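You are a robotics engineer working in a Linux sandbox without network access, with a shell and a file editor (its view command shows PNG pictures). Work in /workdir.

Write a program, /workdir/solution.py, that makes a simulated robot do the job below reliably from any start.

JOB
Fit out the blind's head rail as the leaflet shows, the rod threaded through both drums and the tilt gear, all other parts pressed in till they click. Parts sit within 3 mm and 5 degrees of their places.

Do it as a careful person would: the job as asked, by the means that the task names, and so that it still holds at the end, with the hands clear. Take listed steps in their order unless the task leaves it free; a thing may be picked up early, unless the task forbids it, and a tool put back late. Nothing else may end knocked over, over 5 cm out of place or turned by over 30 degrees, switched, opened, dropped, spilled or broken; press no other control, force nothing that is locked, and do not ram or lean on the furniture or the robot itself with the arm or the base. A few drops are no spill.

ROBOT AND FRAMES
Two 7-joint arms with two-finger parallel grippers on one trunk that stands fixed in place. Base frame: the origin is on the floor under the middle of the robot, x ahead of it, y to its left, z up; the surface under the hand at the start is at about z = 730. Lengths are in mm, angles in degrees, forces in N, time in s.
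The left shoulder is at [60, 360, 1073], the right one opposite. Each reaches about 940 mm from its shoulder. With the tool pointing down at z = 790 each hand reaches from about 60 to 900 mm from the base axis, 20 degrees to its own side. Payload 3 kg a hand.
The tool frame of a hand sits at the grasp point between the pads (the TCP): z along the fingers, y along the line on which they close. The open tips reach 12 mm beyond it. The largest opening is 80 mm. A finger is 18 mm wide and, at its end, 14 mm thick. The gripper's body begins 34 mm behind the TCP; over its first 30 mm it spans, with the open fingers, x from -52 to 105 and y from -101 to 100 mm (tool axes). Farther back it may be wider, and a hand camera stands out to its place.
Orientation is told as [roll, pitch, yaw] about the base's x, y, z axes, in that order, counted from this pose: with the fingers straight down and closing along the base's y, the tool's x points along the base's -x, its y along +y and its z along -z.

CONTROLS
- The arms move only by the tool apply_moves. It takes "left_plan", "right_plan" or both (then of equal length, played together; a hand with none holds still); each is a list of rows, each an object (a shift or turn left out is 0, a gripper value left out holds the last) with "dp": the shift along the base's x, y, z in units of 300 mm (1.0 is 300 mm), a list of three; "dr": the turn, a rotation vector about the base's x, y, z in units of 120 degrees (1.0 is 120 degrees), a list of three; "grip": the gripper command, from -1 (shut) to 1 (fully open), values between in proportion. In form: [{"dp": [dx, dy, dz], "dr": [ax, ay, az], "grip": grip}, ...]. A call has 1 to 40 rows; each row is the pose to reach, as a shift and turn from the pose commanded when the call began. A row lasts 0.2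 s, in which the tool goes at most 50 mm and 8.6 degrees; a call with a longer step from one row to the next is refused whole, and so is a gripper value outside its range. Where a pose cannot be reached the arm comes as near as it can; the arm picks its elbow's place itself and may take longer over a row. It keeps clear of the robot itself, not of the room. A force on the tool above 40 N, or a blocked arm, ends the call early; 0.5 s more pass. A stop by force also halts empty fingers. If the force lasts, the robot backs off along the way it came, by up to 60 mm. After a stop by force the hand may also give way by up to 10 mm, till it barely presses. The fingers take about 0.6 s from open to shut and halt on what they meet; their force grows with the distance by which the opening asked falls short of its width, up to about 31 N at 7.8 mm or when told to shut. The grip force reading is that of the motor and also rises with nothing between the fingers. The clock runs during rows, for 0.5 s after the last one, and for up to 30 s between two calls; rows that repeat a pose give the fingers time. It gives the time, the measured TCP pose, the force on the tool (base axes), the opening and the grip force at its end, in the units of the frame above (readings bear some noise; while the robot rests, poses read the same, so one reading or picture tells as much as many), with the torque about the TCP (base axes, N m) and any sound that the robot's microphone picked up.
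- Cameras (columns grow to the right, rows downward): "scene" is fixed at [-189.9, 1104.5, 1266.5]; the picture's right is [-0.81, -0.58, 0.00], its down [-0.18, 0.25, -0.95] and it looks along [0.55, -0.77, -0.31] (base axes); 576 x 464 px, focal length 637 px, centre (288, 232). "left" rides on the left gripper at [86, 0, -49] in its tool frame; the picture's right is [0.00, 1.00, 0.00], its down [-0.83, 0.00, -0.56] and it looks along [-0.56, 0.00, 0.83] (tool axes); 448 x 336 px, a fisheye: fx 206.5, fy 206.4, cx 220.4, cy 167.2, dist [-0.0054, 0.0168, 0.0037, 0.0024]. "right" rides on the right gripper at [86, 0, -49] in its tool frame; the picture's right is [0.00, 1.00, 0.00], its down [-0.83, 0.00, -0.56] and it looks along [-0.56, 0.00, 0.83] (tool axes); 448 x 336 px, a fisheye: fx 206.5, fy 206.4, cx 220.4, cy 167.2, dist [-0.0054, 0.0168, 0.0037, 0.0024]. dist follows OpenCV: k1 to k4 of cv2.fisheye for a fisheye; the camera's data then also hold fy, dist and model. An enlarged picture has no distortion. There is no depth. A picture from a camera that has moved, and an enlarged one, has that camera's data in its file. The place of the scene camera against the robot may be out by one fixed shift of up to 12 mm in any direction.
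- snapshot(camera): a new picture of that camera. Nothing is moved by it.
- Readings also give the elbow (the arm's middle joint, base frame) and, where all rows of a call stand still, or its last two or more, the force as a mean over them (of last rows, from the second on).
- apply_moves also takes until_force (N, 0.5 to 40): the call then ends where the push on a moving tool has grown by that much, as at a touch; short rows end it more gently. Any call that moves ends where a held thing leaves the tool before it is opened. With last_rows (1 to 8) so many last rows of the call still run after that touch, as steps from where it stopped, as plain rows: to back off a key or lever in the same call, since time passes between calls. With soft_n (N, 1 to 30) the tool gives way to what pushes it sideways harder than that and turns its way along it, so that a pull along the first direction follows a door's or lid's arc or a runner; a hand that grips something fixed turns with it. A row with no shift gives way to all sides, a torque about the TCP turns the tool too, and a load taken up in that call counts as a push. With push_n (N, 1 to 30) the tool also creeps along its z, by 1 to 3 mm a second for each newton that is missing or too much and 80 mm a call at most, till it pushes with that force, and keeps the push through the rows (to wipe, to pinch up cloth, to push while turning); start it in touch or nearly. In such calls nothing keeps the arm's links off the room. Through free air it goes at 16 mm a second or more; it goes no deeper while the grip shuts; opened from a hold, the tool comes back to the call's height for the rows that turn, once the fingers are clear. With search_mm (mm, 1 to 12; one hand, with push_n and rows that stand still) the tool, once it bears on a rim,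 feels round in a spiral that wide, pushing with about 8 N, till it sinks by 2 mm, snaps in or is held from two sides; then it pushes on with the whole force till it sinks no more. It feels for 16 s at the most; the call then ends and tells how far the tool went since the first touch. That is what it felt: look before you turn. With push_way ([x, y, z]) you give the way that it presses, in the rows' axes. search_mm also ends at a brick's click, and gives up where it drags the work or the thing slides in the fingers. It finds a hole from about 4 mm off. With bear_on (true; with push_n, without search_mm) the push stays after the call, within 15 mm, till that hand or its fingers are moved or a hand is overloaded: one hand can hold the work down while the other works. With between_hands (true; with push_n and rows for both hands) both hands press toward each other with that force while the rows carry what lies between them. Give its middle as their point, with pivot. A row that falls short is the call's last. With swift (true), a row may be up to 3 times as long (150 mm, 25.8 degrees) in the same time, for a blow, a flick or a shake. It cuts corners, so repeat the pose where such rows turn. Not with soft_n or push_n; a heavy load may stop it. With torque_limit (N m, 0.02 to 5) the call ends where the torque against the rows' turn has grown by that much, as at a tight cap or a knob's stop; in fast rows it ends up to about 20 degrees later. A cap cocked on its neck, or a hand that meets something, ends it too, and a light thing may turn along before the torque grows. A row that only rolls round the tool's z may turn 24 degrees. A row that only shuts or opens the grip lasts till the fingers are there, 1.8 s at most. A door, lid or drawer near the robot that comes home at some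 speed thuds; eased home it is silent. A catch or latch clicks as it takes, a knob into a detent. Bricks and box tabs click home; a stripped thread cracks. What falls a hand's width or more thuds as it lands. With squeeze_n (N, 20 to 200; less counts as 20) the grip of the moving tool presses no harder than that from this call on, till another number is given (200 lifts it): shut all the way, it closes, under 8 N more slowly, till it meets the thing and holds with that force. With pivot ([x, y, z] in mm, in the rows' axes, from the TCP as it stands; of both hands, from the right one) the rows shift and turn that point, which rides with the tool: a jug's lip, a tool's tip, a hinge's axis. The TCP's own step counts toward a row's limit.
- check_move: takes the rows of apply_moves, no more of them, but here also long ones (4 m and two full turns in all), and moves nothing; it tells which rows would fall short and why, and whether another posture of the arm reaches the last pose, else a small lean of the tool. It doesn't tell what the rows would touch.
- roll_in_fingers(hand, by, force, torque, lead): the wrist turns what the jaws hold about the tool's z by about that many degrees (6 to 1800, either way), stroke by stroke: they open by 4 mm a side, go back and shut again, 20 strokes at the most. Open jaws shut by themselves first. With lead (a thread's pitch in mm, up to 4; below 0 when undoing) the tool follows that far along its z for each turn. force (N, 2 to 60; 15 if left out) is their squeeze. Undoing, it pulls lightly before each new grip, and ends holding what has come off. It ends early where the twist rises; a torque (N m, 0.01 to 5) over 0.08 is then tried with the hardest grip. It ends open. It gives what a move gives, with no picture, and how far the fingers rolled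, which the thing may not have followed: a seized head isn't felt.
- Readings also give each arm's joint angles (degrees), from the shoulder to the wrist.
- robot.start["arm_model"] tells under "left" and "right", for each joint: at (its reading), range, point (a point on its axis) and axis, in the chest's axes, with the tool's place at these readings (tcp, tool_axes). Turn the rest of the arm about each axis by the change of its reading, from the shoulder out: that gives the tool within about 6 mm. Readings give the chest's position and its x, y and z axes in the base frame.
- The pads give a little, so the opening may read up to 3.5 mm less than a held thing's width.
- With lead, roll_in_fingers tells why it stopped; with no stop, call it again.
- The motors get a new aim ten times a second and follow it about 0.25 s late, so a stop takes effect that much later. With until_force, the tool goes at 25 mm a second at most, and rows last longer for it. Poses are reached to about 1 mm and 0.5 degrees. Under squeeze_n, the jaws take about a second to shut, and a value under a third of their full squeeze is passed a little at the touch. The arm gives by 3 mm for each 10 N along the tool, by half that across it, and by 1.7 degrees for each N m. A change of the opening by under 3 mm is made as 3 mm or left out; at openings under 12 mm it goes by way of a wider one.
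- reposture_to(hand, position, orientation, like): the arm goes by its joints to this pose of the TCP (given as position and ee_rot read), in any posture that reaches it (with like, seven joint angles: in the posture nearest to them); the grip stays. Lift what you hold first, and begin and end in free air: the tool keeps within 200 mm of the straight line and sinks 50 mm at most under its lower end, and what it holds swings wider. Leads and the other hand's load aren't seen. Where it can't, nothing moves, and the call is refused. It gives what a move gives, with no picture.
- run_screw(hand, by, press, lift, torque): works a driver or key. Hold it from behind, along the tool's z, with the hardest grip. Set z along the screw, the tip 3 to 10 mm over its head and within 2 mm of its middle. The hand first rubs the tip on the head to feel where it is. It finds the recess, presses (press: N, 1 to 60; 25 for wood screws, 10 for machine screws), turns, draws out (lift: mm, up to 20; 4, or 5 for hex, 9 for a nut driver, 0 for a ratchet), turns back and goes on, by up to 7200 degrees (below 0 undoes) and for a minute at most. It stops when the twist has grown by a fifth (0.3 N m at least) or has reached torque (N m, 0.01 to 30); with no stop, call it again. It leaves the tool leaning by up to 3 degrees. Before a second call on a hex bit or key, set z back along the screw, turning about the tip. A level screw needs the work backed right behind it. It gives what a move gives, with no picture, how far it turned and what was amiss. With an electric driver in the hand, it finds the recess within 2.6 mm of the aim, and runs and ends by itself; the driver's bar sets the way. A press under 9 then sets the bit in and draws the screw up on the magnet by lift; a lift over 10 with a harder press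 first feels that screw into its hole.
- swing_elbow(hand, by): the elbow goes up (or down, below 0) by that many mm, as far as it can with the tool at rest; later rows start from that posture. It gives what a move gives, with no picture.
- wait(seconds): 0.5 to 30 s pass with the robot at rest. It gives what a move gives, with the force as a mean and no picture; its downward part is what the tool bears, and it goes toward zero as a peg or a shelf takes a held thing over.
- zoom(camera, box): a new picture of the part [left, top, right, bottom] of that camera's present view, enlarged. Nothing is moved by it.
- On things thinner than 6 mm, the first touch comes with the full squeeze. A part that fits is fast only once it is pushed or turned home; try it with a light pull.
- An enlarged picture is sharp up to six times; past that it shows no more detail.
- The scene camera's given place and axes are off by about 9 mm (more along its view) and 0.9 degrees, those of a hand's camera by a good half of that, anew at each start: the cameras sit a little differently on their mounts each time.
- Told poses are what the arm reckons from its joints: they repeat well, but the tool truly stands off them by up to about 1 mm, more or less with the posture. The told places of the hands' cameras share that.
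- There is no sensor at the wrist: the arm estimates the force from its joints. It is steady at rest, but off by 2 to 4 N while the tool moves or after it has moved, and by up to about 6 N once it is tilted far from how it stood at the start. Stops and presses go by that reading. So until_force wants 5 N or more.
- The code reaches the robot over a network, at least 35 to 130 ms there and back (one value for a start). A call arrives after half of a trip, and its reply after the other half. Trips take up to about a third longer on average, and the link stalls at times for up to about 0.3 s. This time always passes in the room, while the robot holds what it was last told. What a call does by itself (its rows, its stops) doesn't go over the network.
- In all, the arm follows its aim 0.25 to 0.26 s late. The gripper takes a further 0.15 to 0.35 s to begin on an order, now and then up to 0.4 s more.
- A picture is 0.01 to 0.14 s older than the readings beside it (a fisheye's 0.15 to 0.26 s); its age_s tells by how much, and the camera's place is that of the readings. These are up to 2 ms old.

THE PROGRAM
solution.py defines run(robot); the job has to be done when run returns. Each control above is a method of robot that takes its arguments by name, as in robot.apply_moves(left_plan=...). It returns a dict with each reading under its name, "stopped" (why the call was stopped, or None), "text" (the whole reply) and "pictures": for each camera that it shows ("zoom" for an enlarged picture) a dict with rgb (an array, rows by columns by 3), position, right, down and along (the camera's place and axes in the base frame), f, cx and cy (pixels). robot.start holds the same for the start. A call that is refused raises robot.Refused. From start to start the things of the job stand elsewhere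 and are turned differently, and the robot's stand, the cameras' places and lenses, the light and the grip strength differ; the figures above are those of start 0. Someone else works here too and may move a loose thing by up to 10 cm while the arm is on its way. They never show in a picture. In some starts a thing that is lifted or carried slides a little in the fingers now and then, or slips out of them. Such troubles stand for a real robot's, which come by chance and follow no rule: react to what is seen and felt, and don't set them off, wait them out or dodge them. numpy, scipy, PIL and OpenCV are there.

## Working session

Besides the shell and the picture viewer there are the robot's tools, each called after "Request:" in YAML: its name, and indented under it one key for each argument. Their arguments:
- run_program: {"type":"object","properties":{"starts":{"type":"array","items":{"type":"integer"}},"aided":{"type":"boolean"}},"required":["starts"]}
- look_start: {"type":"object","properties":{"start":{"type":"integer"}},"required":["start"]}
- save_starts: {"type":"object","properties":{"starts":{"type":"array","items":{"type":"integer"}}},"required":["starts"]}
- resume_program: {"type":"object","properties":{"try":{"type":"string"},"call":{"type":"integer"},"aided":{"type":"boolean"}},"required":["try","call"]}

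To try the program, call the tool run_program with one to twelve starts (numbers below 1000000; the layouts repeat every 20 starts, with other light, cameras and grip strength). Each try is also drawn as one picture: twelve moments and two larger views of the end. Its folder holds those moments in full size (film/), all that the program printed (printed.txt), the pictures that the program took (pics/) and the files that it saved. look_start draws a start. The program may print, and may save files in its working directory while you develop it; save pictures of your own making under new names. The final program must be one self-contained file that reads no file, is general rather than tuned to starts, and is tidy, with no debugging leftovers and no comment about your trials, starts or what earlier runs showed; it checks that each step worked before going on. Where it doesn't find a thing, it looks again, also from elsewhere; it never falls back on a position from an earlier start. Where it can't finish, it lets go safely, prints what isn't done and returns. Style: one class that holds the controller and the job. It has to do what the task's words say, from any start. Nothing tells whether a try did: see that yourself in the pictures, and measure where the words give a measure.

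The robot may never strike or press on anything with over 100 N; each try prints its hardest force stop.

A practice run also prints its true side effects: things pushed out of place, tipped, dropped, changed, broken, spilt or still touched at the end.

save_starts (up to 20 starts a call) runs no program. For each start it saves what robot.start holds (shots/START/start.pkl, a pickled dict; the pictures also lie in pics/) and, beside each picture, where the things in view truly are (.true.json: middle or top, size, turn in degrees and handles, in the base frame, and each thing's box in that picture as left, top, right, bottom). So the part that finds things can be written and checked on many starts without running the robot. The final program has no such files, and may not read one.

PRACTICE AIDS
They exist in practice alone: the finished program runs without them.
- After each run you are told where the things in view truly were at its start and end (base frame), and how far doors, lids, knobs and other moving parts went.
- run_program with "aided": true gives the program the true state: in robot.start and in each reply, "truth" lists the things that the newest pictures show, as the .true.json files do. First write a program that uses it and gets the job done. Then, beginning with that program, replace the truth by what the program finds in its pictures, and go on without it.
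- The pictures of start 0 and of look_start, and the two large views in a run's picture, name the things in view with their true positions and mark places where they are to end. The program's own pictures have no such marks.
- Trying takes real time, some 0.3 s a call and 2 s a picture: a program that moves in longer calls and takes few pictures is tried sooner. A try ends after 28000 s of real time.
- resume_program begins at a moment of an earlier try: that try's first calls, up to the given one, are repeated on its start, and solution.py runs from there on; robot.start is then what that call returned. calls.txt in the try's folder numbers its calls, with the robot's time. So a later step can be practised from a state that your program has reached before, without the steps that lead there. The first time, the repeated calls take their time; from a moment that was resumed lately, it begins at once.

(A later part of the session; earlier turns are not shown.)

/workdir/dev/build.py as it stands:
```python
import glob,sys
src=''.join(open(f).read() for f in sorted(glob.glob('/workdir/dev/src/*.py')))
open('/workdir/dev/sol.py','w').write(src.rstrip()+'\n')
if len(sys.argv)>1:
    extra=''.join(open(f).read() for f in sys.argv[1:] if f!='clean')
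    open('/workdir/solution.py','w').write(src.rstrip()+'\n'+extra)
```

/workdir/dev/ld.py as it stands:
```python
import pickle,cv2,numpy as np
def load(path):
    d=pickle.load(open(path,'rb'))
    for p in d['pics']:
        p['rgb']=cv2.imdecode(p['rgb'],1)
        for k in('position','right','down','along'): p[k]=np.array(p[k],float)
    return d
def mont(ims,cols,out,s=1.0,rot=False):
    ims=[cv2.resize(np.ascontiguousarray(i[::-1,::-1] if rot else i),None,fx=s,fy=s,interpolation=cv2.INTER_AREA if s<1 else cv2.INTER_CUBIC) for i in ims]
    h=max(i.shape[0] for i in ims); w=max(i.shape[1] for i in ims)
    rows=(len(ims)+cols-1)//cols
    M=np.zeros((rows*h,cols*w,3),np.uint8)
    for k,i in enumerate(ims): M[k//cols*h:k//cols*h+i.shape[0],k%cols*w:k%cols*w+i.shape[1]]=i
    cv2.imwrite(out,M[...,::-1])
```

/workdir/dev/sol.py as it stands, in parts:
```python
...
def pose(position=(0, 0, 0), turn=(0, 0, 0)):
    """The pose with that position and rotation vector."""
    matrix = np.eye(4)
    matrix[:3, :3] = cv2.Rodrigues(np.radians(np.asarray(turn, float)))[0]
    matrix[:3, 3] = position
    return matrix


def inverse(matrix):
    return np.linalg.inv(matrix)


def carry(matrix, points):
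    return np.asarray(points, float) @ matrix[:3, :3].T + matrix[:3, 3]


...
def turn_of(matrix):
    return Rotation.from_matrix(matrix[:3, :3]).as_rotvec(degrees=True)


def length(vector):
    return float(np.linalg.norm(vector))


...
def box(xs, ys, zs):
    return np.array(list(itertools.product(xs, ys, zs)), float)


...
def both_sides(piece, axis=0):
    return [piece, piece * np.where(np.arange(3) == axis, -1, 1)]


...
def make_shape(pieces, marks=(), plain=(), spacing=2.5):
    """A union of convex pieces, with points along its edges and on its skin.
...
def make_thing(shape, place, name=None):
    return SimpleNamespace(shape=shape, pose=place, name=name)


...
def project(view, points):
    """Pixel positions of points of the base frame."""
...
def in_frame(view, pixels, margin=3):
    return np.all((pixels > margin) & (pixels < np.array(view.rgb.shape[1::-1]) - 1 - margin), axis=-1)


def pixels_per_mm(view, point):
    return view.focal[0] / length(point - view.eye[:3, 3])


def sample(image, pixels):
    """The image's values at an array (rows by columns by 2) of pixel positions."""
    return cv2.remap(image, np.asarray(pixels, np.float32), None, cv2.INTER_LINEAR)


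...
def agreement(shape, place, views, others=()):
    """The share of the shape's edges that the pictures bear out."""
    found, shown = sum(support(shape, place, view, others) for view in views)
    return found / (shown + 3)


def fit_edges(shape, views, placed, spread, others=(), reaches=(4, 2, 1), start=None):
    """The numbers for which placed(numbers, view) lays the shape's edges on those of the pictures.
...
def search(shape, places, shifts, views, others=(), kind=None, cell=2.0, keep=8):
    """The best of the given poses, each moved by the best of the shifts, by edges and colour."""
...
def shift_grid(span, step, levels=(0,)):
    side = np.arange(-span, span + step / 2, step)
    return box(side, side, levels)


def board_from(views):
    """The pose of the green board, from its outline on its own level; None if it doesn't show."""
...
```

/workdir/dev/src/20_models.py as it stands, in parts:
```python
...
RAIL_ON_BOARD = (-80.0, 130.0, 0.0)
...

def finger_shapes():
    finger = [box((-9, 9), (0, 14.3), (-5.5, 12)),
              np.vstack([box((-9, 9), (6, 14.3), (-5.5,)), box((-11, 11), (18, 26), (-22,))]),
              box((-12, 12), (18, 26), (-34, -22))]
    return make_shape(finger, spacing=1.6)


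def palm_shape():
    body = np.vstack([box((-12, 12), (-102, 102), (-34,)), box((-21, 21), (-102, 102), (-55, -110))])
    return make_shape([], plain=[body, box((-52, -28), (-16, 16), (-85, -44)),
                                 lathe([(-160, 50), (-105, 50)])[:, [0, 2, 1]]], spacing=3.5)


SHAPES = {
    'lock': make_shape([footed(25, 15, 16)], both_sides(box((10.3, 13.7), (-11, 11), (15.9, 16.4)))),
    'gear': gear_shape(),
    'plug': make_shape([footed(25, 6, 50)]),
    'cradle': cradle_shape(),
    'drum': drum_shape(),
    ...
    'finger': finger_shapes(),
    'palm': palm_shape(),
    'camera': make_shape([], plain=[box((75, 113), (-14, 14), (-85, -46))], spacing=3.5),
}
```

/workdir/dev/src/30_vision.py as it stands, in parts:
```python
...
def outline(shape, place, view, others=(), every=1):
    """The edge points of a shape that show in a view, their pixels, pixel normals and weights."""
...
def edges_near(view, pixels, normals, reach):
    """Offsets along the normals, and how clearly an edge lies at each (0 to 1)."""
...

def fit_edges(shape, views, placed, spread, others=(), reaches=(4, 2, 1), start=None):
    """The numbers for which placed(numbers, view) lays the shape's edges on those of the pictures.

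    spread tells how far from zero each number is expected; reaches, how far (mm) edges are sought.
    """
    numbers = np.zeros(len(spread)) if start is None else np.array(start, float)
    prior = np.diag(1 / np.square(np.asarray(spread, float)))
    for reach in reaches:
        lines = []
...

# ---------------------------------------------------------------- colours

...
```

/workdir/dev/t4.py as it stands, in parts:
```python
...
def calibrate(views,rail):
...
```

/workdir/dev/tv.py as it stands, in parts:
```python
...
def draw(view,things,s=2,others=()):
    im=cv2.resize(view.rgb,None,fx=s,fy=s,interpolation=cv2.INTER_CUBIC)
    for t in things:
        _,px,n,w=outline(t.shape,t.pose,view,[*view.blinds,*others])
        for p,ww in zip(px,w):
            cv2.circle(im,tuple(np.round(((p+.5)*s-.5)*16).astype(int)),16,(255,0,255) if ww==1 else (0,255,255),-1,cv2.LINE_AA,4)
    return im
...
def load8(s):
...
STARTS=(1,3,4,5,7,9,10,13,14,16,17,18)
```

```bash
cd /workdir; cat > dev/t5.py <<'E'
from t4 import *
ims=[]
for s,h,dy in ((10,'left',130),(18,'left',130)):
    V,_,B=load8(s); rail=pose(B+RAIL_ON_BOARD)
    vs=[v for v in V if v.tag=='cal' and v.hand==h]
    for v in vs: v.aim=carry(rail,(0,dy,10))
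    n,placed=calibrate(vs,rail); print(n.round(2))
    for v in vs[:2]: ims.append(draw(v,[make_thing(SHAPES['rail'],placed(n,v))],2))
mont(ims,2,'dev/out/a.png',0.9,True)
E
python3 dev/t5.py
```

```text
  coarse [[0.0, -2.0], [-1.0, -10.0], [1.0, -2.0], [-1.0, 0.0]] 1.8
[ 0.59  0.19 -3.53  0.11  0.62  0.22  0.55 -1.35  0.11  0.38]
  coarse [[4.0, 0.0], [-2.0, -4.0], [0.0, -8.0], [3.0, -3.0]] 2.2
[-0.74  4.2   7.43  0.44  0.3   0.53 -0.92 -0.05 -0.04 -0.11]
```

View /workdir/dev/out/a.png

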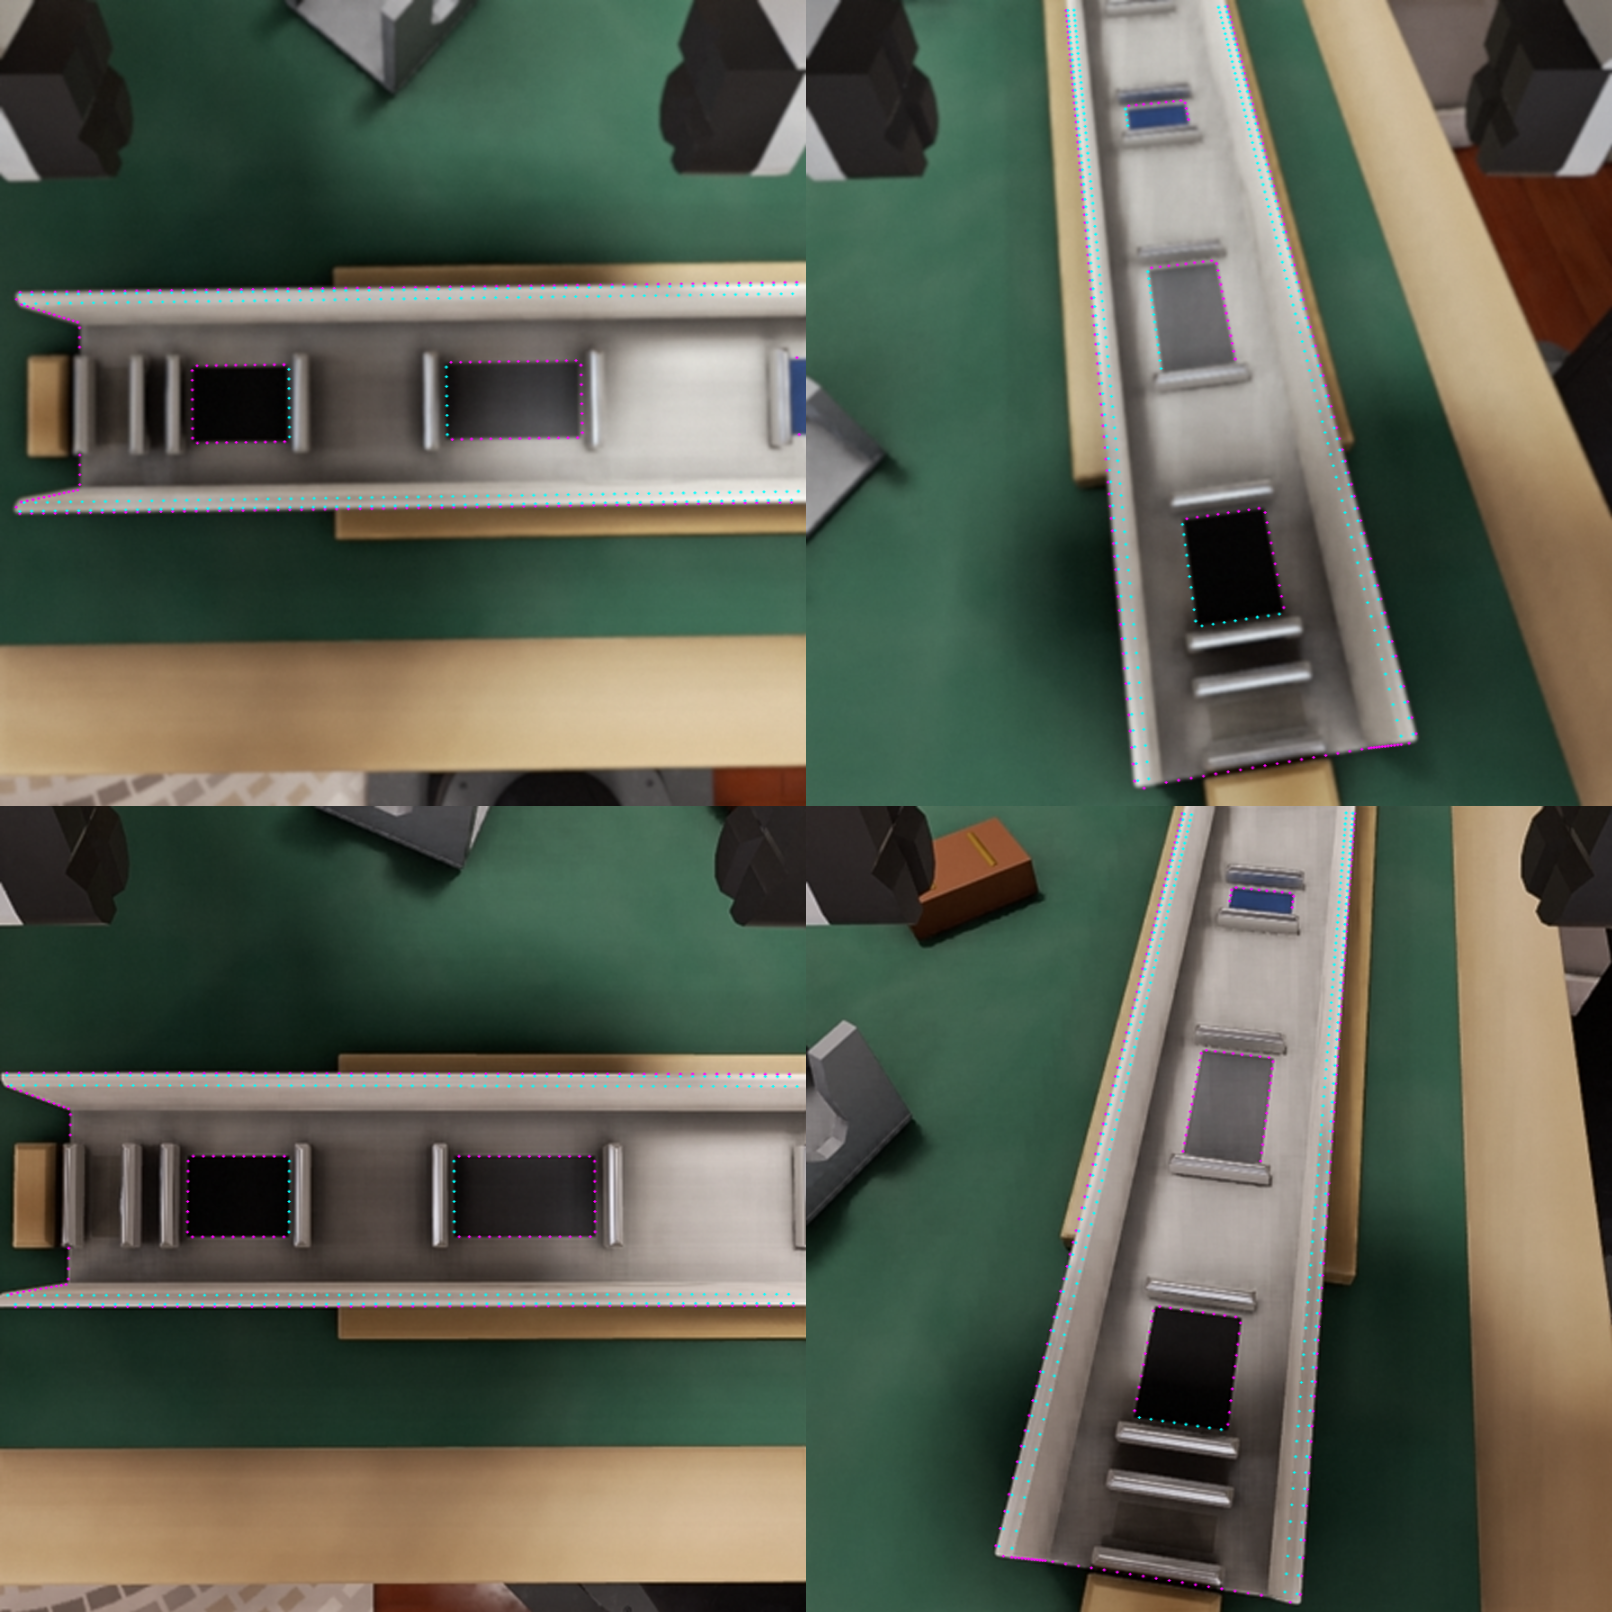

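```bash
cd /workdir; python3 - <<'E'
f='dev/src/20_models.py'; s=open(f).read()
a=s.index("def finger_shapes"); b=s.index("def palm_shape")
s=s[:a]+'''def finger_shape():
    pad = box((-9, 9), (0, 10), (-5.5, 12))
    finger = [box((-9, 9), (0, 14.3), (-5.5, 12)),
              np.vstack([box((-9, 9), (6, 14.3), (-5.5,)), box((-11, 11), (18, 26), (-22,))]),
              box((-12, 12), (18, 26), (-34, -22))]
    return make_shape(finger, spacing=1.6)


'''.replace("    pad = box((-9, 9), (0, 10), (-5.5, 12))\n","")+s[b:]
s=s.replace("finger_shapes()","finger_shape()")
open(f,'w').write(s)
E
python3 dev/build.py
cat > dev/t4.py <<'E'
from tv import *
np.set_printoptions(suppress=True,linewidth=200)
CAM=np.array([86,0,-49.])
def corr(n): return pose(CAM)@pose(n[:3],n[3:6])@pose(-CAM)
def calibrate(views,rail):
    sh=SHAPES['rail']
    for i,v in enumerate(views): v.i=i
    def placed(n,view):
        e=n[10+6*view.i:16+6*view.i]
        return view.tool@inverse(pose(e[:3],e[3:])@corr(n))@inverse(view.tool)@rail@pose(n[6:9],(0,0,n[9]))
    spread=np.array([4,4,4,.4,.4,.4,8,8,.2,1.]+[.4,.4,.4,.1,.1,.1]*len(views))
    N=len(spread)
    rows=[];tg=[]
    for v in views:
        aim=v.aim
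        T=search(sh,[rail],shift_grid(26,1),[v],v.blinds,cell=1.0,keep=1)[0]
        v.coarse=T[:3,3]-rail[:3,3]
        px=project(v,[aim+v.coarse])[0]; p0=project(v,[aim])[0]; sc=pixels_per_mm(v,aim)
        J=np.array([(project(v,carry(placed(st,v)@inverse(rail),[aim]))[0]-p0)/.01 for st in np.eye(N)*.01]).T/sc
        rows.append(J);tg.append((px-p0)/sc)
    J=np.vstack(rows);t=np.concatenate(tg)
    n=np.linalg.solve(J.T@J+np.diag(1/spread**2),J.T@t)
    n=fit_edges(sh,views,placed,spread,reaches=(6,5,4,3,2,1.5,1),start=n)
    return n,placed
PAD=make_shape([box((-9,9),(0,10),(-5.5,12))],plain=[box((-9,9),(10,14.3),(-5.5,12))],spacing=1)
PAD=make_shape([box((-9,9),(0,10),(-5.5,12))],spacing=1)
if __name__=='__main__':
  C={};ims=[]
  for s in STARTS:
    V,_,B=load8(s)
    b=board_from([v for v in V if v.tag=='first'])
    rail=b@pose(RAIL_ON_BOARD)
    for h,dy in (('left',130),('right',-130)):
        vs=[v for v in V if v.tag=='cal' and v.hand==h]
        for v in vs: v.aim=carry(rail,(0,dy,10))
        t0=time.time()
        n,placed=calibrate(vs,rail)
        R=rail@pose(n[6:9],(0,0,n[9]))
        print(s,h,n[:6].round(2),'rail',(R[:3,3]-B-RAIL_ON_BOARD).round(1),turn_of(R)[2].round(2),np.abs(n[10:].reshape(-1,6)).max(0).round(2),[round(float(agreement(SHAPES['rail'],placed(n,v),[v])),2) for v in vs],round(time.time()-t0,1))
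        C[s,h]=n[:6]
        v=vs[0]; v.eye=v.tool@corr(n)@inverse(v.tool)@v.eye; v.blinds=[]
        im=draw(v,[make_thing(PAD,v.tool@pose(turn=(0,0,a))@pose((0,40,0))) for a in (0,180)],2)
        ims.append(np.hstack([im[-240:,:170],im[-240:,-170:]]))
  pickle.dump(C,open('dev/out/cal.pkl','wb'))
  mont(ims,5,'dev/out/a.png',1,True)
E
python3 dev/t4.py
```

```text
1 left [0.94 0.05 1.27 0.13 0.64 0.03] rail [ 0.3 -1.3 -0. ] 0.05 [0.15 0.45 0.24 0.06 0.05 0.07] [0.76, 0.82, 0.86, 0.83] 2.7
1 right [-4.04 -0.42  2.21 -0.52 -0.11 -0.25] rail [-0.2 -0.5 -0. ] 0.04 [0.08 0.2  0.1  0.06 0.02 0.03] [0.7, 0.81, 0.75, 0.8] 1.4
3 left [ 1.57 -2.03 -2.72  0.04  0.78 -0.12] rail [-0.   0.4  0. ] -0.0 [0.11 0.13 0.14 0.02 0.06 0.04] [0.7, 0.81, 0.81, 0.79] 2.6
3 right [ -1.02 -11.79 -13.13  -0.2    0.7   -0.1 ] rail [ 2.5 -8.1 -0.2] -0.16 [1.3  0.62 0.7  0.12 0.15 0.14] [0.76, 0.85, 0.23, 0.67] 1.8
4 left [-3.27 -3.67  8.7  -0.09  0.21 -0.33] rail [0.1 0.8 0. ] -0.13 [0.12 0.08 0.31 0.06 0.06 0.05] [0.77, 0.72, 0.82, 0.84] 1.7
4 right [-0.28  0.16 -4.93  0.06 -0.06 -0.08] rail [ 0.3  0.6 -0. ] 0.09 [0.07 0.04 0.1  0.05 0.02 0.06] [0.75, 0.88, 0.88, 0.86] 2.7
5 left [-5.14  0.01  3.32  0.    0.44  0.01] rail [-2.3 -3.3  0.1] 0.01 [0.53 0.42 0.25 0.05 0.04 0.06] [0.67, 0.72, 0.79, 0.84] 1.0
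5 right [-7.84 -0.22  8.43 -0.14  0.26 -0.13] rail [-0.5 -0.1  0.1] 0.04 [0.63 0.48 0.17 0.09 0.09 0.06] [0.67, 0.87, 0.71, 0.84] 1.5
7 left [ 5.66  0.35 -0.4   0.14 -0.34  0.23] rail [1.2 0.2 0. ] 0.29 [0.35 0.19 0.11 0.03 0.03 0.05] [0.74, 0.81, 0.76, 0.82] 1.3
7 right [ 3.17  2.49 -3.48 -0.08 -0.18  0.04] rail [-0.2 -0.5 -0. ] 0.02 [0.13 0.21 0.16 0.03 0.03 0.05] [0.71, 0.78, 0.85, 0.79] 1.1
9 left [ 2.51  3.35  1.13 -0.05 -0.15  0.08] rail [-0.2  3.2  0. ] 0.23 [0.89 0.73 0.58 0.07 0.11 0.01] [0.7, 0.42, 0.75, 0.84] 1.7
9 right [ 0.37 -5.99 -0.26  0.47  0.05 -0.12] rail [ 1.5  0.2 -0. ] -0.26 [0.28 0.09 0.23 0.07 0.02 0.02] [0.79, 0.87, 0.81, 0.87] 1.4
10 left [ 1.28  1.27 -2.34 -0.    0.4   0.08] rail [-0.4  0.5 -0. ] 0.42 [0.46 0.32 0.61 0.04 0.1  0.04] [0.75, 0.46, 0.77, 0.74] 1.6
10 right [ 4.38 -2.81 -0.19  0.5  -0.09  0.22] rail [-0.9  0.5 -0. ] 0.27 [0.29 0.22 0.29 0.03 0.05 0.07] [0.78, 0.86, 0.9, 0.89] 1.4
13 left [0.1  4.96 3.27 0.72 0.12 0.08] rail [0.7 0.2 0. ] -0.1 [0.24 0.19 0.15 0.04 0.03 0.06] [0.74, 0.81, 0.86, 0.84] 1.6
13 right [ 0.81 -4.47 -8.65 -0.31 -0.17 -0.07] rail [ 0.5 -0.5 -0. ] -0.01 [0.14 0.17 0.17 0.04 0.02 0.04] [0.71, 0.88, 0.79, 0.84] 1.6
14 left [-1.34  5.64 -3.18 -0.08  0.14 -0.16] rail [ 1.3  0.2 -0. ] 0.27 [0.06 0.15 0.2  0.03 0.05 0.04] [0.74, 0.78, 0.72, 0.79] 2.8
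14 right [-3.28 -4.25 -1.21  0.08 -0.15 -0.1 ] rail [ 0.9 -1.   0. ] 0.04 [0.11 0.12 0.2  0.05 0.02 0.04] [0.73, 0.88, 0.87, 0.82] 2.9
16 left [ 4.08 -3.77 -6.08  0.04  0.46 -0.07] rail [ 1.1  0.6 -0. ] 0.15 [0.1  0.25 0.05 0.01 0.06 0.07] [0.76, 0.83, 0.84, 0.81] 1.3
16 right [ 6.87  3.04 -4.28  0.14 -0.45 -0.12] rail [-0.4 -0.3 -0. ] 0.38 [0.16 0.25 0.28 0.07 0.03 0.05] [0.81, 0.88, 0.84, 0.85] 1.1
17 left [ 2.21  3.49  1.17 -0.45  0.45 -0.24] rail [-1.5  0.1  0.1] -0.39 [0.49 0.11 0.29 0.03 0.03 0.02] [0.73, 0.77, 0.82, 0.87] 1.9
17 right [ 0.52 -2.6   1.28  0.27 -0.3  -0.01] rail [-0.7 -0.1  0. ] 0.25 [0.14 0.08 0.16 0.04 0.03 0.05] [0.76, 0.87, 0.86, 0.85] 1.9
18 left [1.92 1.68 7.82 0.39 0.27 0.22] rail [-2.5 -2.5  0. ] 0.16 [0.32 0.46 0.43 0.08 0.02 0.02] [0.74, 0.74, 0.76, 0.85] 1.1
18 right [ 4.9  -4.43  0.97  0.13  0.27  0.04] rail [ 0.2  0.2 -0. ] -0.24 [0.16 0.07 0.42 0.01 0.03 0.06] [0.72, 0.89, 0.85, 0.87] 0.9
```

View /workdir/dev/out/a.png

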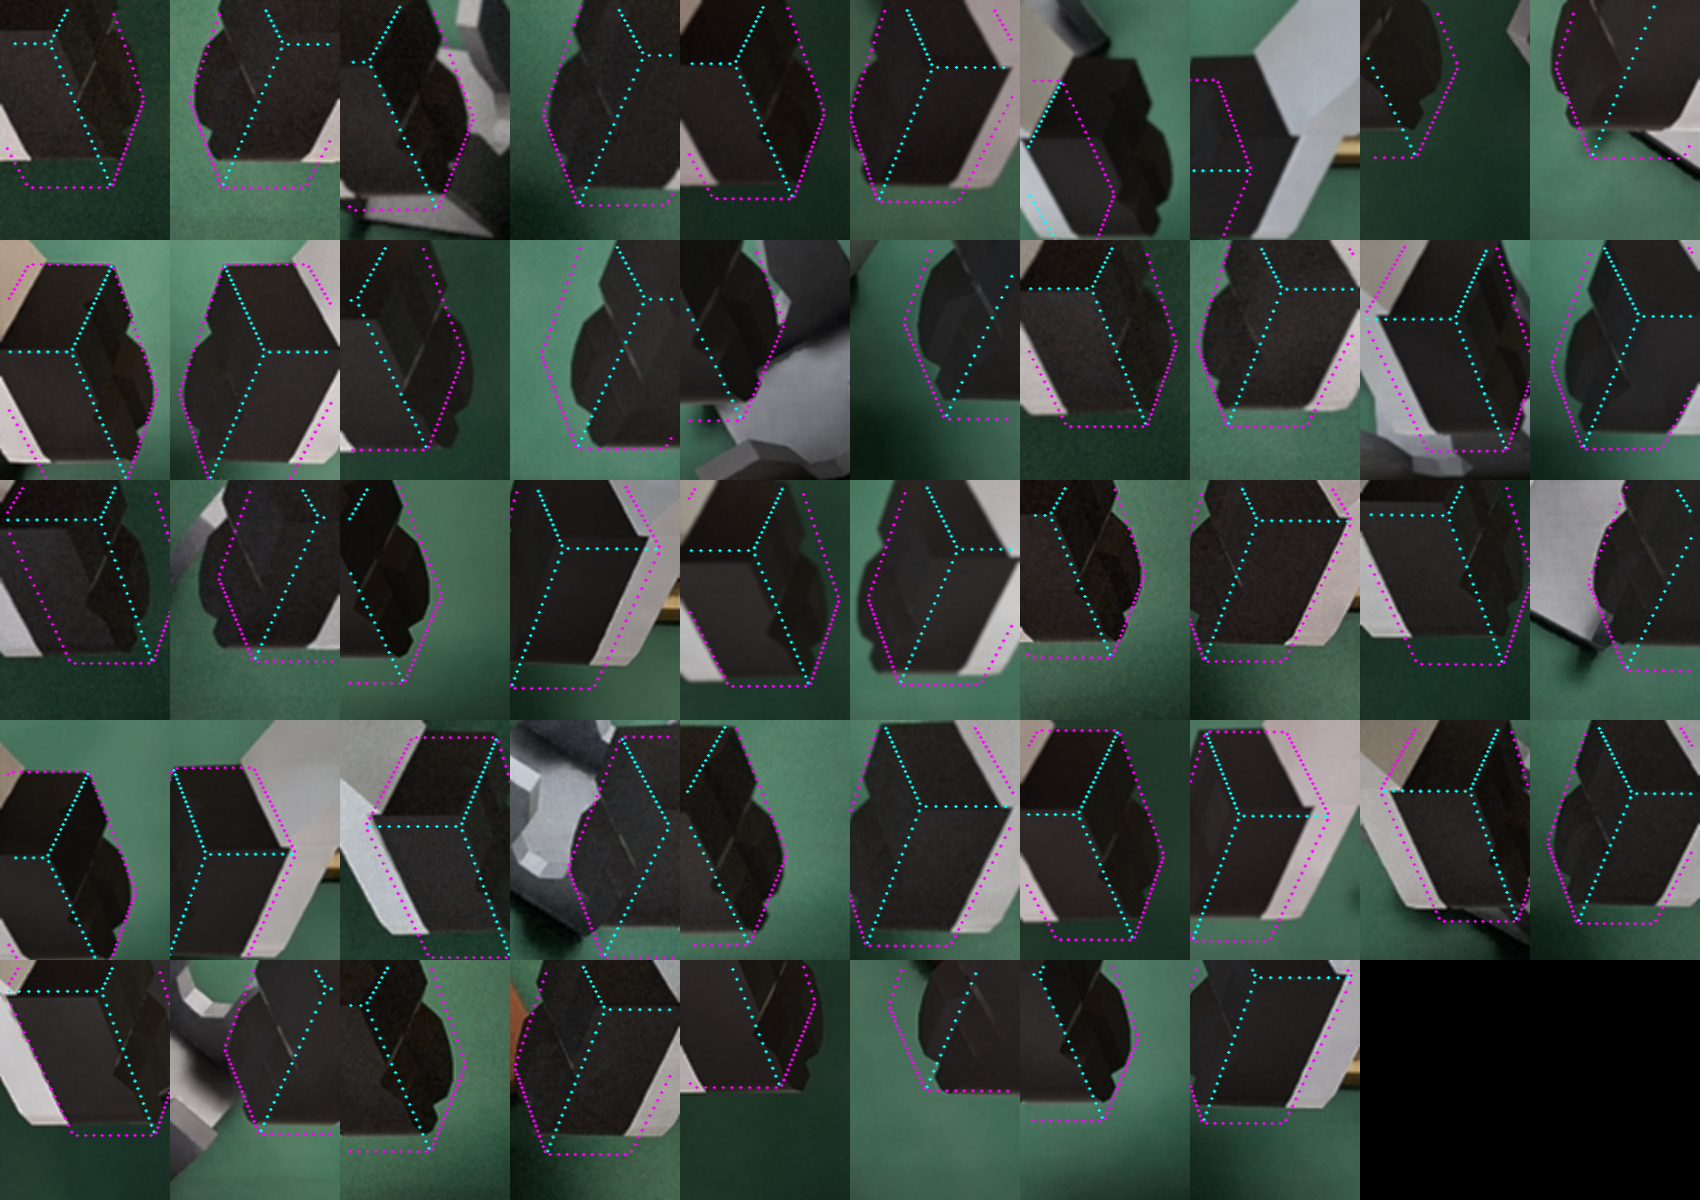

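```bash
cd /workdir; cat > dev/t6.py <<'E'
from t4 import *
C=pickle.load(open('dev/out/cal.pkl','rb'))
bad={(3,'right'),(5,'left'),(9,'left'),(18,'left'),(10,'left'),(17,'left')}
# average ortho images of the pad's front face (x=9) and top face (z=-5.5)
acc={}
for s in STARTS:
    V,_,B=load8(s)
    for v in V:
        if v.tag!='cal' or (s,v.hand) in bad: continue
        n=C[s,v.hand]; v.eye=v.tool@corr(n)@inverse(v.tool)@v.eye
        for sg in(1,-1):
            for name in('front','top'):
                a,b=np.meshgrid(np.arange(-6,20,.05),np.arange(-14,16,.05))
                P=np.stack([np.full_like(a,9),sg*(40+a),b],-1) if name=='front' else np.stack([b,sg*(40+a),np.full_like(a,-5.5)],-1)
                px=project(v,carry(v.tool,P.reshape(-1,3))).reshape(*a.shape,2)
                im=sample(v.rgb,px).astype(float); m=in_frame(v,px)[...,None]
                A=acc.setdefault(name,[0,0]); A[0]=A[0]+im*m; A[1]=A[1]+m
ims=[]
for name,(a,m) in acc.items():
    im=(255*(a/np.maximum(m,1)/255)**.6).astype(np.uint8)
    for k in range(-6,20,2): cv2.line(im,(int((k+6)*20),0),(int((k+6)*20),600),(255,0,255) if k%10==0 else (90,90,200),1); cv2.putText(im,str(k),(int((k+6)*20)+2,12),0,.4,(255,255,0))
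    for k in range(-14,16,2): cv2.line(im,(0,int((k+14)*20)),(520,int((k+14)*20)),(255,0,255) if k%10==0 else (90,90,200),1); cv2.putText(im,str(k),(2,int((k+14)*20)-2),0,.4,(255,255,0))
    ims.append(im)
mont(ims,2,'dev/out/a.png',1.2)
E
python3 dev/t6.py
```

```text
(no output)
```

View /workdir/dev/out/a.png

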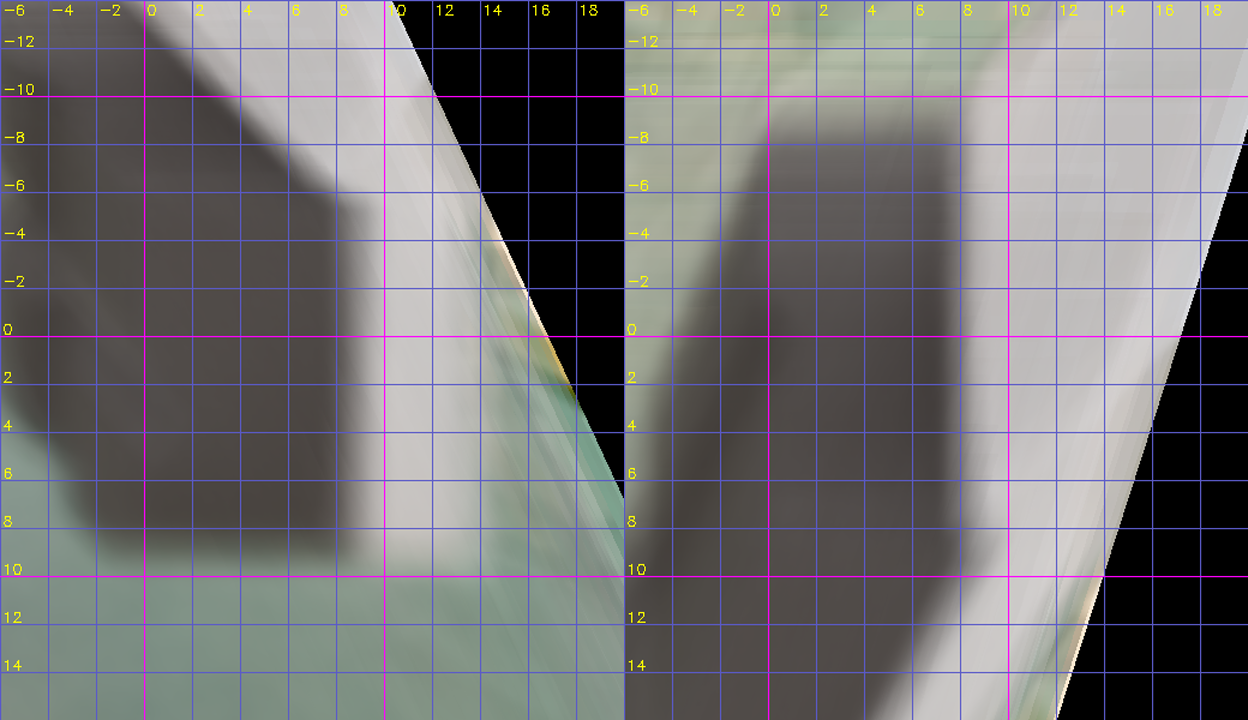

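```bash
cd /workdir; python3 - <<'E'
f='dev/src/20_models.py'; s=open(f).read()
s=s.replace('''def palm_shape():''','''def pads_shape():
    """The black pads of the fully open fingers."""
    pad = np.vstack([box((-9, 9), (40, 48), (-5.5,)), box((-9, 9), (40, 49), (-5, 7.5)),
                     box((-7.7, 7.7), (40, 49), (10.3,)), box((-5, 5), (40, 49), (12,))])
    return make_shape(both_sides(pad, 1), spacing=1.0)


def palm_shape():''')
s=s.replace("""    'palm': palm_shape(),
""","""    'pads': pads_shape(),
    'palm': palm_shape(),
""")
open(f,'w').write(s)
f='dev/src/30_vision.py'; s=open(f).read()
a=s.index("def fit_edges"); b=s.index("# ---------------------------------------------------------------- colours")
s=s[:a]+'''def fit_edges(sightings, spread, reaches, start=None):
    """The numbers that lay shapes' edges on those of the pictures.

    A sighting is (shape, view, placed, others): placed(numbers) is the shape's pose and the others
    may hide it. spread tells how far from zero each number is expected; reaches, how far (mm)
    edges are sought in each round.
    """
    numbers = np.zeros(len(spread)) if start is None else np.array(start, float)
    prior = np.diag(1 / np.square(np.maximum(spread, 1e-3)))
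    for reach in reaches:
        lines = []
        for shape, view, placed, others in sightings:
            place = placed(numbers)
            points, pixels, normals, weights = outline(shape, place, view, others)
            if len(points) < 5:
                continue
            scale = pixels_per_mm(view, carry(place, points.mean(0)))
            width = max(reach * scale, 2.0)
            slopes = [np.sum((project(view, carry(placed(numbers + step), points)) - pixels) * normals, axis=1) * 100
                      for step in np.eye(len(numbers)) / 100]
            lines.append((np.transpose(slopes), *edges_near(view, pixels, normals, width), weights / scale ** 2, width))
        change = np.zeros(len(numbers))
        for narrowing in (0.6, 0.5, 0.4, 0.35):
            matrix, target = prior.copy(), -prior @ numbers
            for slopes, offsets, clearness, weights, width in lines:
                belief = clearness * np.exp(-0.5 * ((offsets - (slopes @ change)[:, None]) / (narrowing * width)) ** 2)
                best = np.arange(len(belief)), belief.argmax(axis=1)
                weighted = slopes.T * belief[best] * weights
                matrix += weighted @ slopes
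                target += weighted @ offsets[best]
            change = np.linalg.solve(matrix, target)
        numbers = numbers + change
    return numbers


def refine(shape, place, views, spread, others=(), reaches=(4, 2, 1)):
    """A pose improved by edges. spread: its doubt along and about its own axes, at its middle."""
    centred, back = place @ pose(shape.middle), pose(-shape.middle)

    def placed(numbers):
        return centred @ pose(numbers[:3], numbers[3:]) @ back

    return placed(fit_edges([(shape, view, placed, [*view.blinds, *others]) for view in views], spread, reaches))


def best_fit(shape, places, views, spread, others=(), reaches=(4, 2, 1)):
    """Of several poses, each refined, the one that the pictures bear out best, and how well."""
    fits = [refine(shape, place, views, spread, others, reaches) for place in places]
    return max(((fit, agreement(shape, fit, views, others)) for fit in fits), key=lambda pair: pair[1])


'''+s[b:]
open(f,'w').write(s)
E
python3 dev/build.py
cat > dev/t4.py <<'E'
from tv import *
import copy
np.set_printoptions(suppress=True,linewidth=200)
CAM=np.array([86,0,-49.])
def corr(n): return pose(CAM)@pose(n[:3],n[3:6])@pose(-CAM)
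def fixed(v,D):
    w=copy.copy(v); w.eye=v.tool@D@inverse(v.tool)@v.eye; return w
def by_pads(view):
    v=copy.copy(view); v.blinds=[]
    sh=SHAPES['pads']; ray=-CAM/length(CAM); side=np.cross(ray,(0,1,0))
    shifts=shift_grid(16,.7)@np.array([side,(0,1,0),ray])@v.tool[:3,:3].T
    starts=search(sh,[v.tool@pose(d*ray) for d in range(-15,16,2)],shifts,[v],kind='gear',cell=.7,keep=4)
    T,a=best_fit(sh,starts,[v],(5,5,5,.1,.1,.1),reaches=(2,1.5,1))
    return -(inverse(v.tool)@T)[:3,3],a
def calibrate(views,rail,shift,extra):
    sh=SHAPES['rail']
    spread=np.array([6,6,6,.4,.4,.4,8,8,.5,1.]+[.4,.4,.4,.1,.1,.1]*len(views))
    def seen(i):
        v=views[i]
        return lambda n: v.tool@inverse(pose(n[10+6*i:13+6*i],n[13+6*i:16+6*i])@corr(n))@inverse(v.tool)@rail@pose(n[6:9],(0,0,n[9]))
    N=len(spread); n0=np.zeros(N); n0[:3]=shift
    rows=[];tg=[]
    for i,v in enumerate(views):
        T0=seen(i)(n0)
        starts=search(sh,[T0@pose((0,y,0)) for y in range(-16,17,2)],box(np.arange(-14,15),(0,),(0,))@rail[:3,:3].T,[v],v.blinds,cell=1.0,keep=6)
        T,a=best_fit(sh,starts,[v],(3,3,1,.2,.2,1),reaches=(2.5,1.5,1))
        P=v.aimlocal+box((0,),(-60,60),(0,))
        px=project(v,carry(T,P)); p0=project(v,carry(T0,P)); sc=pixels_per_mm(v,v.aim)
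        J=np.array([(project(v,carry(seen(i)(n0+st),P))-p0).ravel()/.01 for st in np.eye(N)*.01]).T/sc
        rows.append(J*3);tg.append((px-p0).ravel()/sc*3)
    J=np.vstack(rows);t=np.concatenate(tg)
    sp=spread.copy(); sp[:3]=.7
    n=n0+np.linalg.solve(J.T@J+np.diag(1/sp**2),J.T@t)
    S=[(sh,v,seen(i),v.blinds) for i,v in enumerate(views)]+[(SHAPES['pads'],v,(lambda n,v=v:v.tool@inverse(corr(n))),[]) for v in views+extra]
    n=fit_edges(S,spread,(2.5,2,1.5,1,1),start=n)
    return n,S
if __name__=='__main__':
  C={};ims=[]
  for s in STARTS:
    V,_,B=load8(s)
    first=[v for v in V if v.tag=='first']
    sh={v.hand:by_pads(v) for v in first}
    ff=[fixed(v,pose(sh[v.hand][0])) for v in first]
    b=board_from(ff)
    b=refine(SHAPES['board'],b,ff,(8,8,.1,.1,.1,1),reaches=(14,10,6,4))
    rail=b@pose(RAIL_ON_BOARD)
    print(s,'board',(b[:3,3]-B).round(1),turn_of(b)[2].round(2))
    for h,dy in (('left',130),('right',-130)):
        vs=[v for v in V if v.tag=='cal' and v.hand==h]
        for v in vs: v.aimlocal=np.array((0,dy,10.)); v.aim=carry(rail,v.aimlocal)
        t0=time.time()
        n,S=calibrate(vs,rail,sh[h][0],[v for v in first if v.hand==h])
        R=rail@pose(n[6:9],(0,0,n[9]))
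        print('  ',h[0],sh[h][0].round(1),n[:6].round(2),'rail',(carry(R,(0,dy,0))-B-RAIL_ON_BOARD-(0,dy,0)).round(1),turn_of(R)[2].round(2),np.abs(n[10:].reshape(-1,6)).max(0)[:3].round(1),[int(100*agreement(a,c(n),[SimpleNamespace(**{**vars(v),'blinds':o})])) for a,v,c,o in S],round(time.time()-t0,1))
        C[s,h]=n[:6]
  pickle.dump(C,open('dev/out/cal.pkl','wb'))
E
python3 dev/t4.py
```

```text
1 board [ 1.  -3.3 -0.1] -0.19
   l [2.5 0.2 2.5] [2.58 0.38 2.33 0.16 0.09 0.06] rail [ 0.2 -1.1  0.2] 0.05 [0.4 0.4 0.3] [74, 80, 78, 84, 68, 69, 43, 33, 76] 3.6
   r [-4.2  0.4  1.9] [-4.09 -0.54  1.94 -0.6  -0.11 -0.16] rail [-0.1 -0.5  0.2] -0.07 [0.1 0.2 0.1] [70, 83, 78, 81, 63, 71, 53, 26, 73] 3.5
3 board [ 2.5 -1.5 -0.6] -0.05
   l [ 3.3 -2.7 -2.4] [ 3.38 -2.78 -2.6   0.01  0.26 -0.28] rail [0.2 0.6 0.3] 0.12 [0.7 0.4 0.2] [66, 78, 76, 79, 63, 63, 67, 56, 62] 3.6
   r [  5.3  -4.1 -12. ] [  4.92  -4.29 -12.38  -0.29   0.11  -0.2 ] rail [ 0.7  0.3 -0.1] 0.02 [0.3 0.3 0.1] [70, 86, 74, 78, 67, 62, 67, 33, 61] 4.5
4 board [-0.5 -1.9 -0.3] 0.01
   l [-2.5 -4.5  9.5] [-2.51 -5.7   9.41 -0.55 -0.05 -0.5 ] rail [0.1 0.7 0.6] -0.07 [0.3 0.4 0.4] [75, 74, 65, 82, 70, 65, 47, 35, 76] 3.7
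   r [-0.4  0.6 -5.3] [-0.06  0.48 -5.1   0.02 -0.18  0.04] rail [0.4 0.8 0.2] 0.03 [0.3 0.2 0.2] [74, 86, 86, 84, 71, 63, 75, 48, 74] 4.5
5 board [ 2.7 -1.3 -0.7] -0.04
   l [-7.9  2.4  3.2] [-8.14  2.4   2.81 -0.01  0.41  0.06] rail [ 0.5 -0.5 -0.4] -0.06 [0.5 0.2 0.6] [70, 81, 84, 82, 67, 66, 31, 63, 71] 4.3
   r [-8.9  0.   9.3] [-9.   -0.16  8.69 -0.19  0.39 -0.05] rail [-0.  -0.4 -0.5] -0.09 [0.4 0.2 0.2] [68, 80, 72, 84, 58, 73, 66, 71, 76] 3.8
7 board [-1.   2.8 -0.1] 0.02
   l [ 4.7 -0.2 -1.3] [ 5.31  0.57 -0.78  0.09 -0.27  0.4 ] rail [0.6 0.2 0.3] 0.11 [0.3 0.2 0.1] [73, 75, 76, 81, 73, 47, 67, 52, 71] 4.0
   r [ 2.9  3.3 -4. ] [ 3.1   3.85 -3.55  0.13 -0.18  0.19] rail [-0.2 -0.3  0. ] -0.03 [0.2 0.5 0.2] [71, 78, 86, 76, 72, 72, 74, 36, 78] 4.4
9 board [ 1.5 -0.5 -0.2] -0.3
   l [0.9 0.1 1.1] [ 1.43 -0.16  0.94 -0.47 -0.02  0.06] rail [0.2 1.  0.8] 0.2 [0.2 0.3 0.3] [74, 78, 80, 83, 56, 25, 66, 43, 76] 3.7
   r [ 0.2 -7.3  0.4] [ 0.53 -7.47  0.44  0.28 -0.14 -0.4 ] rail [ 1.1  0.3 -0.4] -0.03 [0.5 0.3 0.3] [79, 82, 78, 84, 60, 63, 62, 10, 81] 4.1
10 board [-0.4 -1.7  0.1] 0.08
   l [ 2.  -0.3 -3.4] [ 2.51 -0.23 -3.47 -0.08  0.07  0.26] rail [-0.  -0.8  0.9] 0.29 [0.2 0.2 0.1] [69, 77, 66, 74, 75, 76, 77, 52, 65] 3.1
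   r [ 3.5 -3.4 -0.4] [ 3.97 -2.08 -0.1   0.51 -0.08  0.43] rail [-0.   0.8 -0.3] 0.11 [0.4 0.6 0.3] [79, 87, 89, 87, 70, 63, 72, 66, 78] 4.0
13 board [-0.8 -3.6 -0.7] -0.16
   l [0.3 4.2 4.2] [ 0.16  4.63  4.38  0.76  0.02 -0.06] rail [ 0.8 -0.  -0.9] 0.04 [0.4 0.2 0.1] [74, 80, 86, 81, 71, 19, 27, 55, 78] 3.7
   r [ 0.7 -4.1 -9. ] [ 0.89 -4.6  -8.52 -0.4  -0.23 -0.06] rail [ 0.5 -0.4 -0.3] -0.09 [0.2 0.2 0.2] [68, 87, 75, 84, 77, 76, 61, 39, 80] 4.2
14 board [ 0.1 -1.2 -0.4] 0.06
   l [-0.2  5.5 -2.3] [ 0.43  5.35 -2.18 -0.33 -0.38  0.08] rail [ 0.6  0.4 -0. ] -0.05 [0.4 0.1 0.2] [72, 79, 80, 79, 71, 41, 77, 36, 72] 2.7
   r [-3.3 -4.  -1.4] [-3.34 -4.14 -1.55  0.04 -0.12 -0.04] rail [ 1.  -1.   0.2] -0.03 [0.2 0.2 0.2] [71, 89, 84, 82, 70, 69, 75, 37, 67] 3.4
16 board [-2.3 -1.  -0. ] -0.01
   l [ 6.  -3.9 -5.8] [ 5.95 -4.31 -5.99 -0.14  0.06 -0.04] rail [0.6 0.8 0.5] 0.08 [0.3 0.2 0.1] [70, 82, 70, 80, 78, 58, 73, 51, 71] 2.6
   r [ 6.3  3.  -4.9] [ 6.82  3.48 -4.31  0.01 -0.48  0.2 ] rail [ 0.6 -0.1 -0.1] 0.04 [0.3 0.3 0.2] [80, 87, 83, 84, 71, 60, 75, 68, 76] 3.6
17 board [-1.  -4.1  0. ] -0.24
   l [1.2 4.2 1.9] [ 1.29  2.63  0.75 -0.51  0.64 -0.56] rail [-0.4  0.   0.7] -0.04 [0.4 0.2 0.5] [77, 78, 78, 83, 71, 27, 63, 67, 80] 4.0
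   r [ 0.1 -3.4  1.3] [ 0.62 -2.89  1.85  0.08 -0.47  0.15] rail [-0.   0.1 -0.1] 0.06 [0.4 0.1 0.3] [79, 82, 83, 82, 66, 77, 79, 70, 79] 4.2
18 board [ 2.1  0.9 -0.4] -0.05
   l [-1.6  3.2  7.6] [-1.46  3.81  6.92  0.33  0.43  0.17] rail [-0.1  0.1  0.6] 0.24 [0.3 0.2 0.4] [76, 84, 80, 83, 77, 46, 56, 70, 79] 3.2
   r [ 3.7 -4.8  1.8] [ 4.56 -4.48  1.38  0.14  0.2  -0.02] rail [-0.2  0.5 -0.4] -0.14 [0.5 0.3 0.5] [75, 85, 84, 83, 76, 60, 73, 70, 69] 4.2
```

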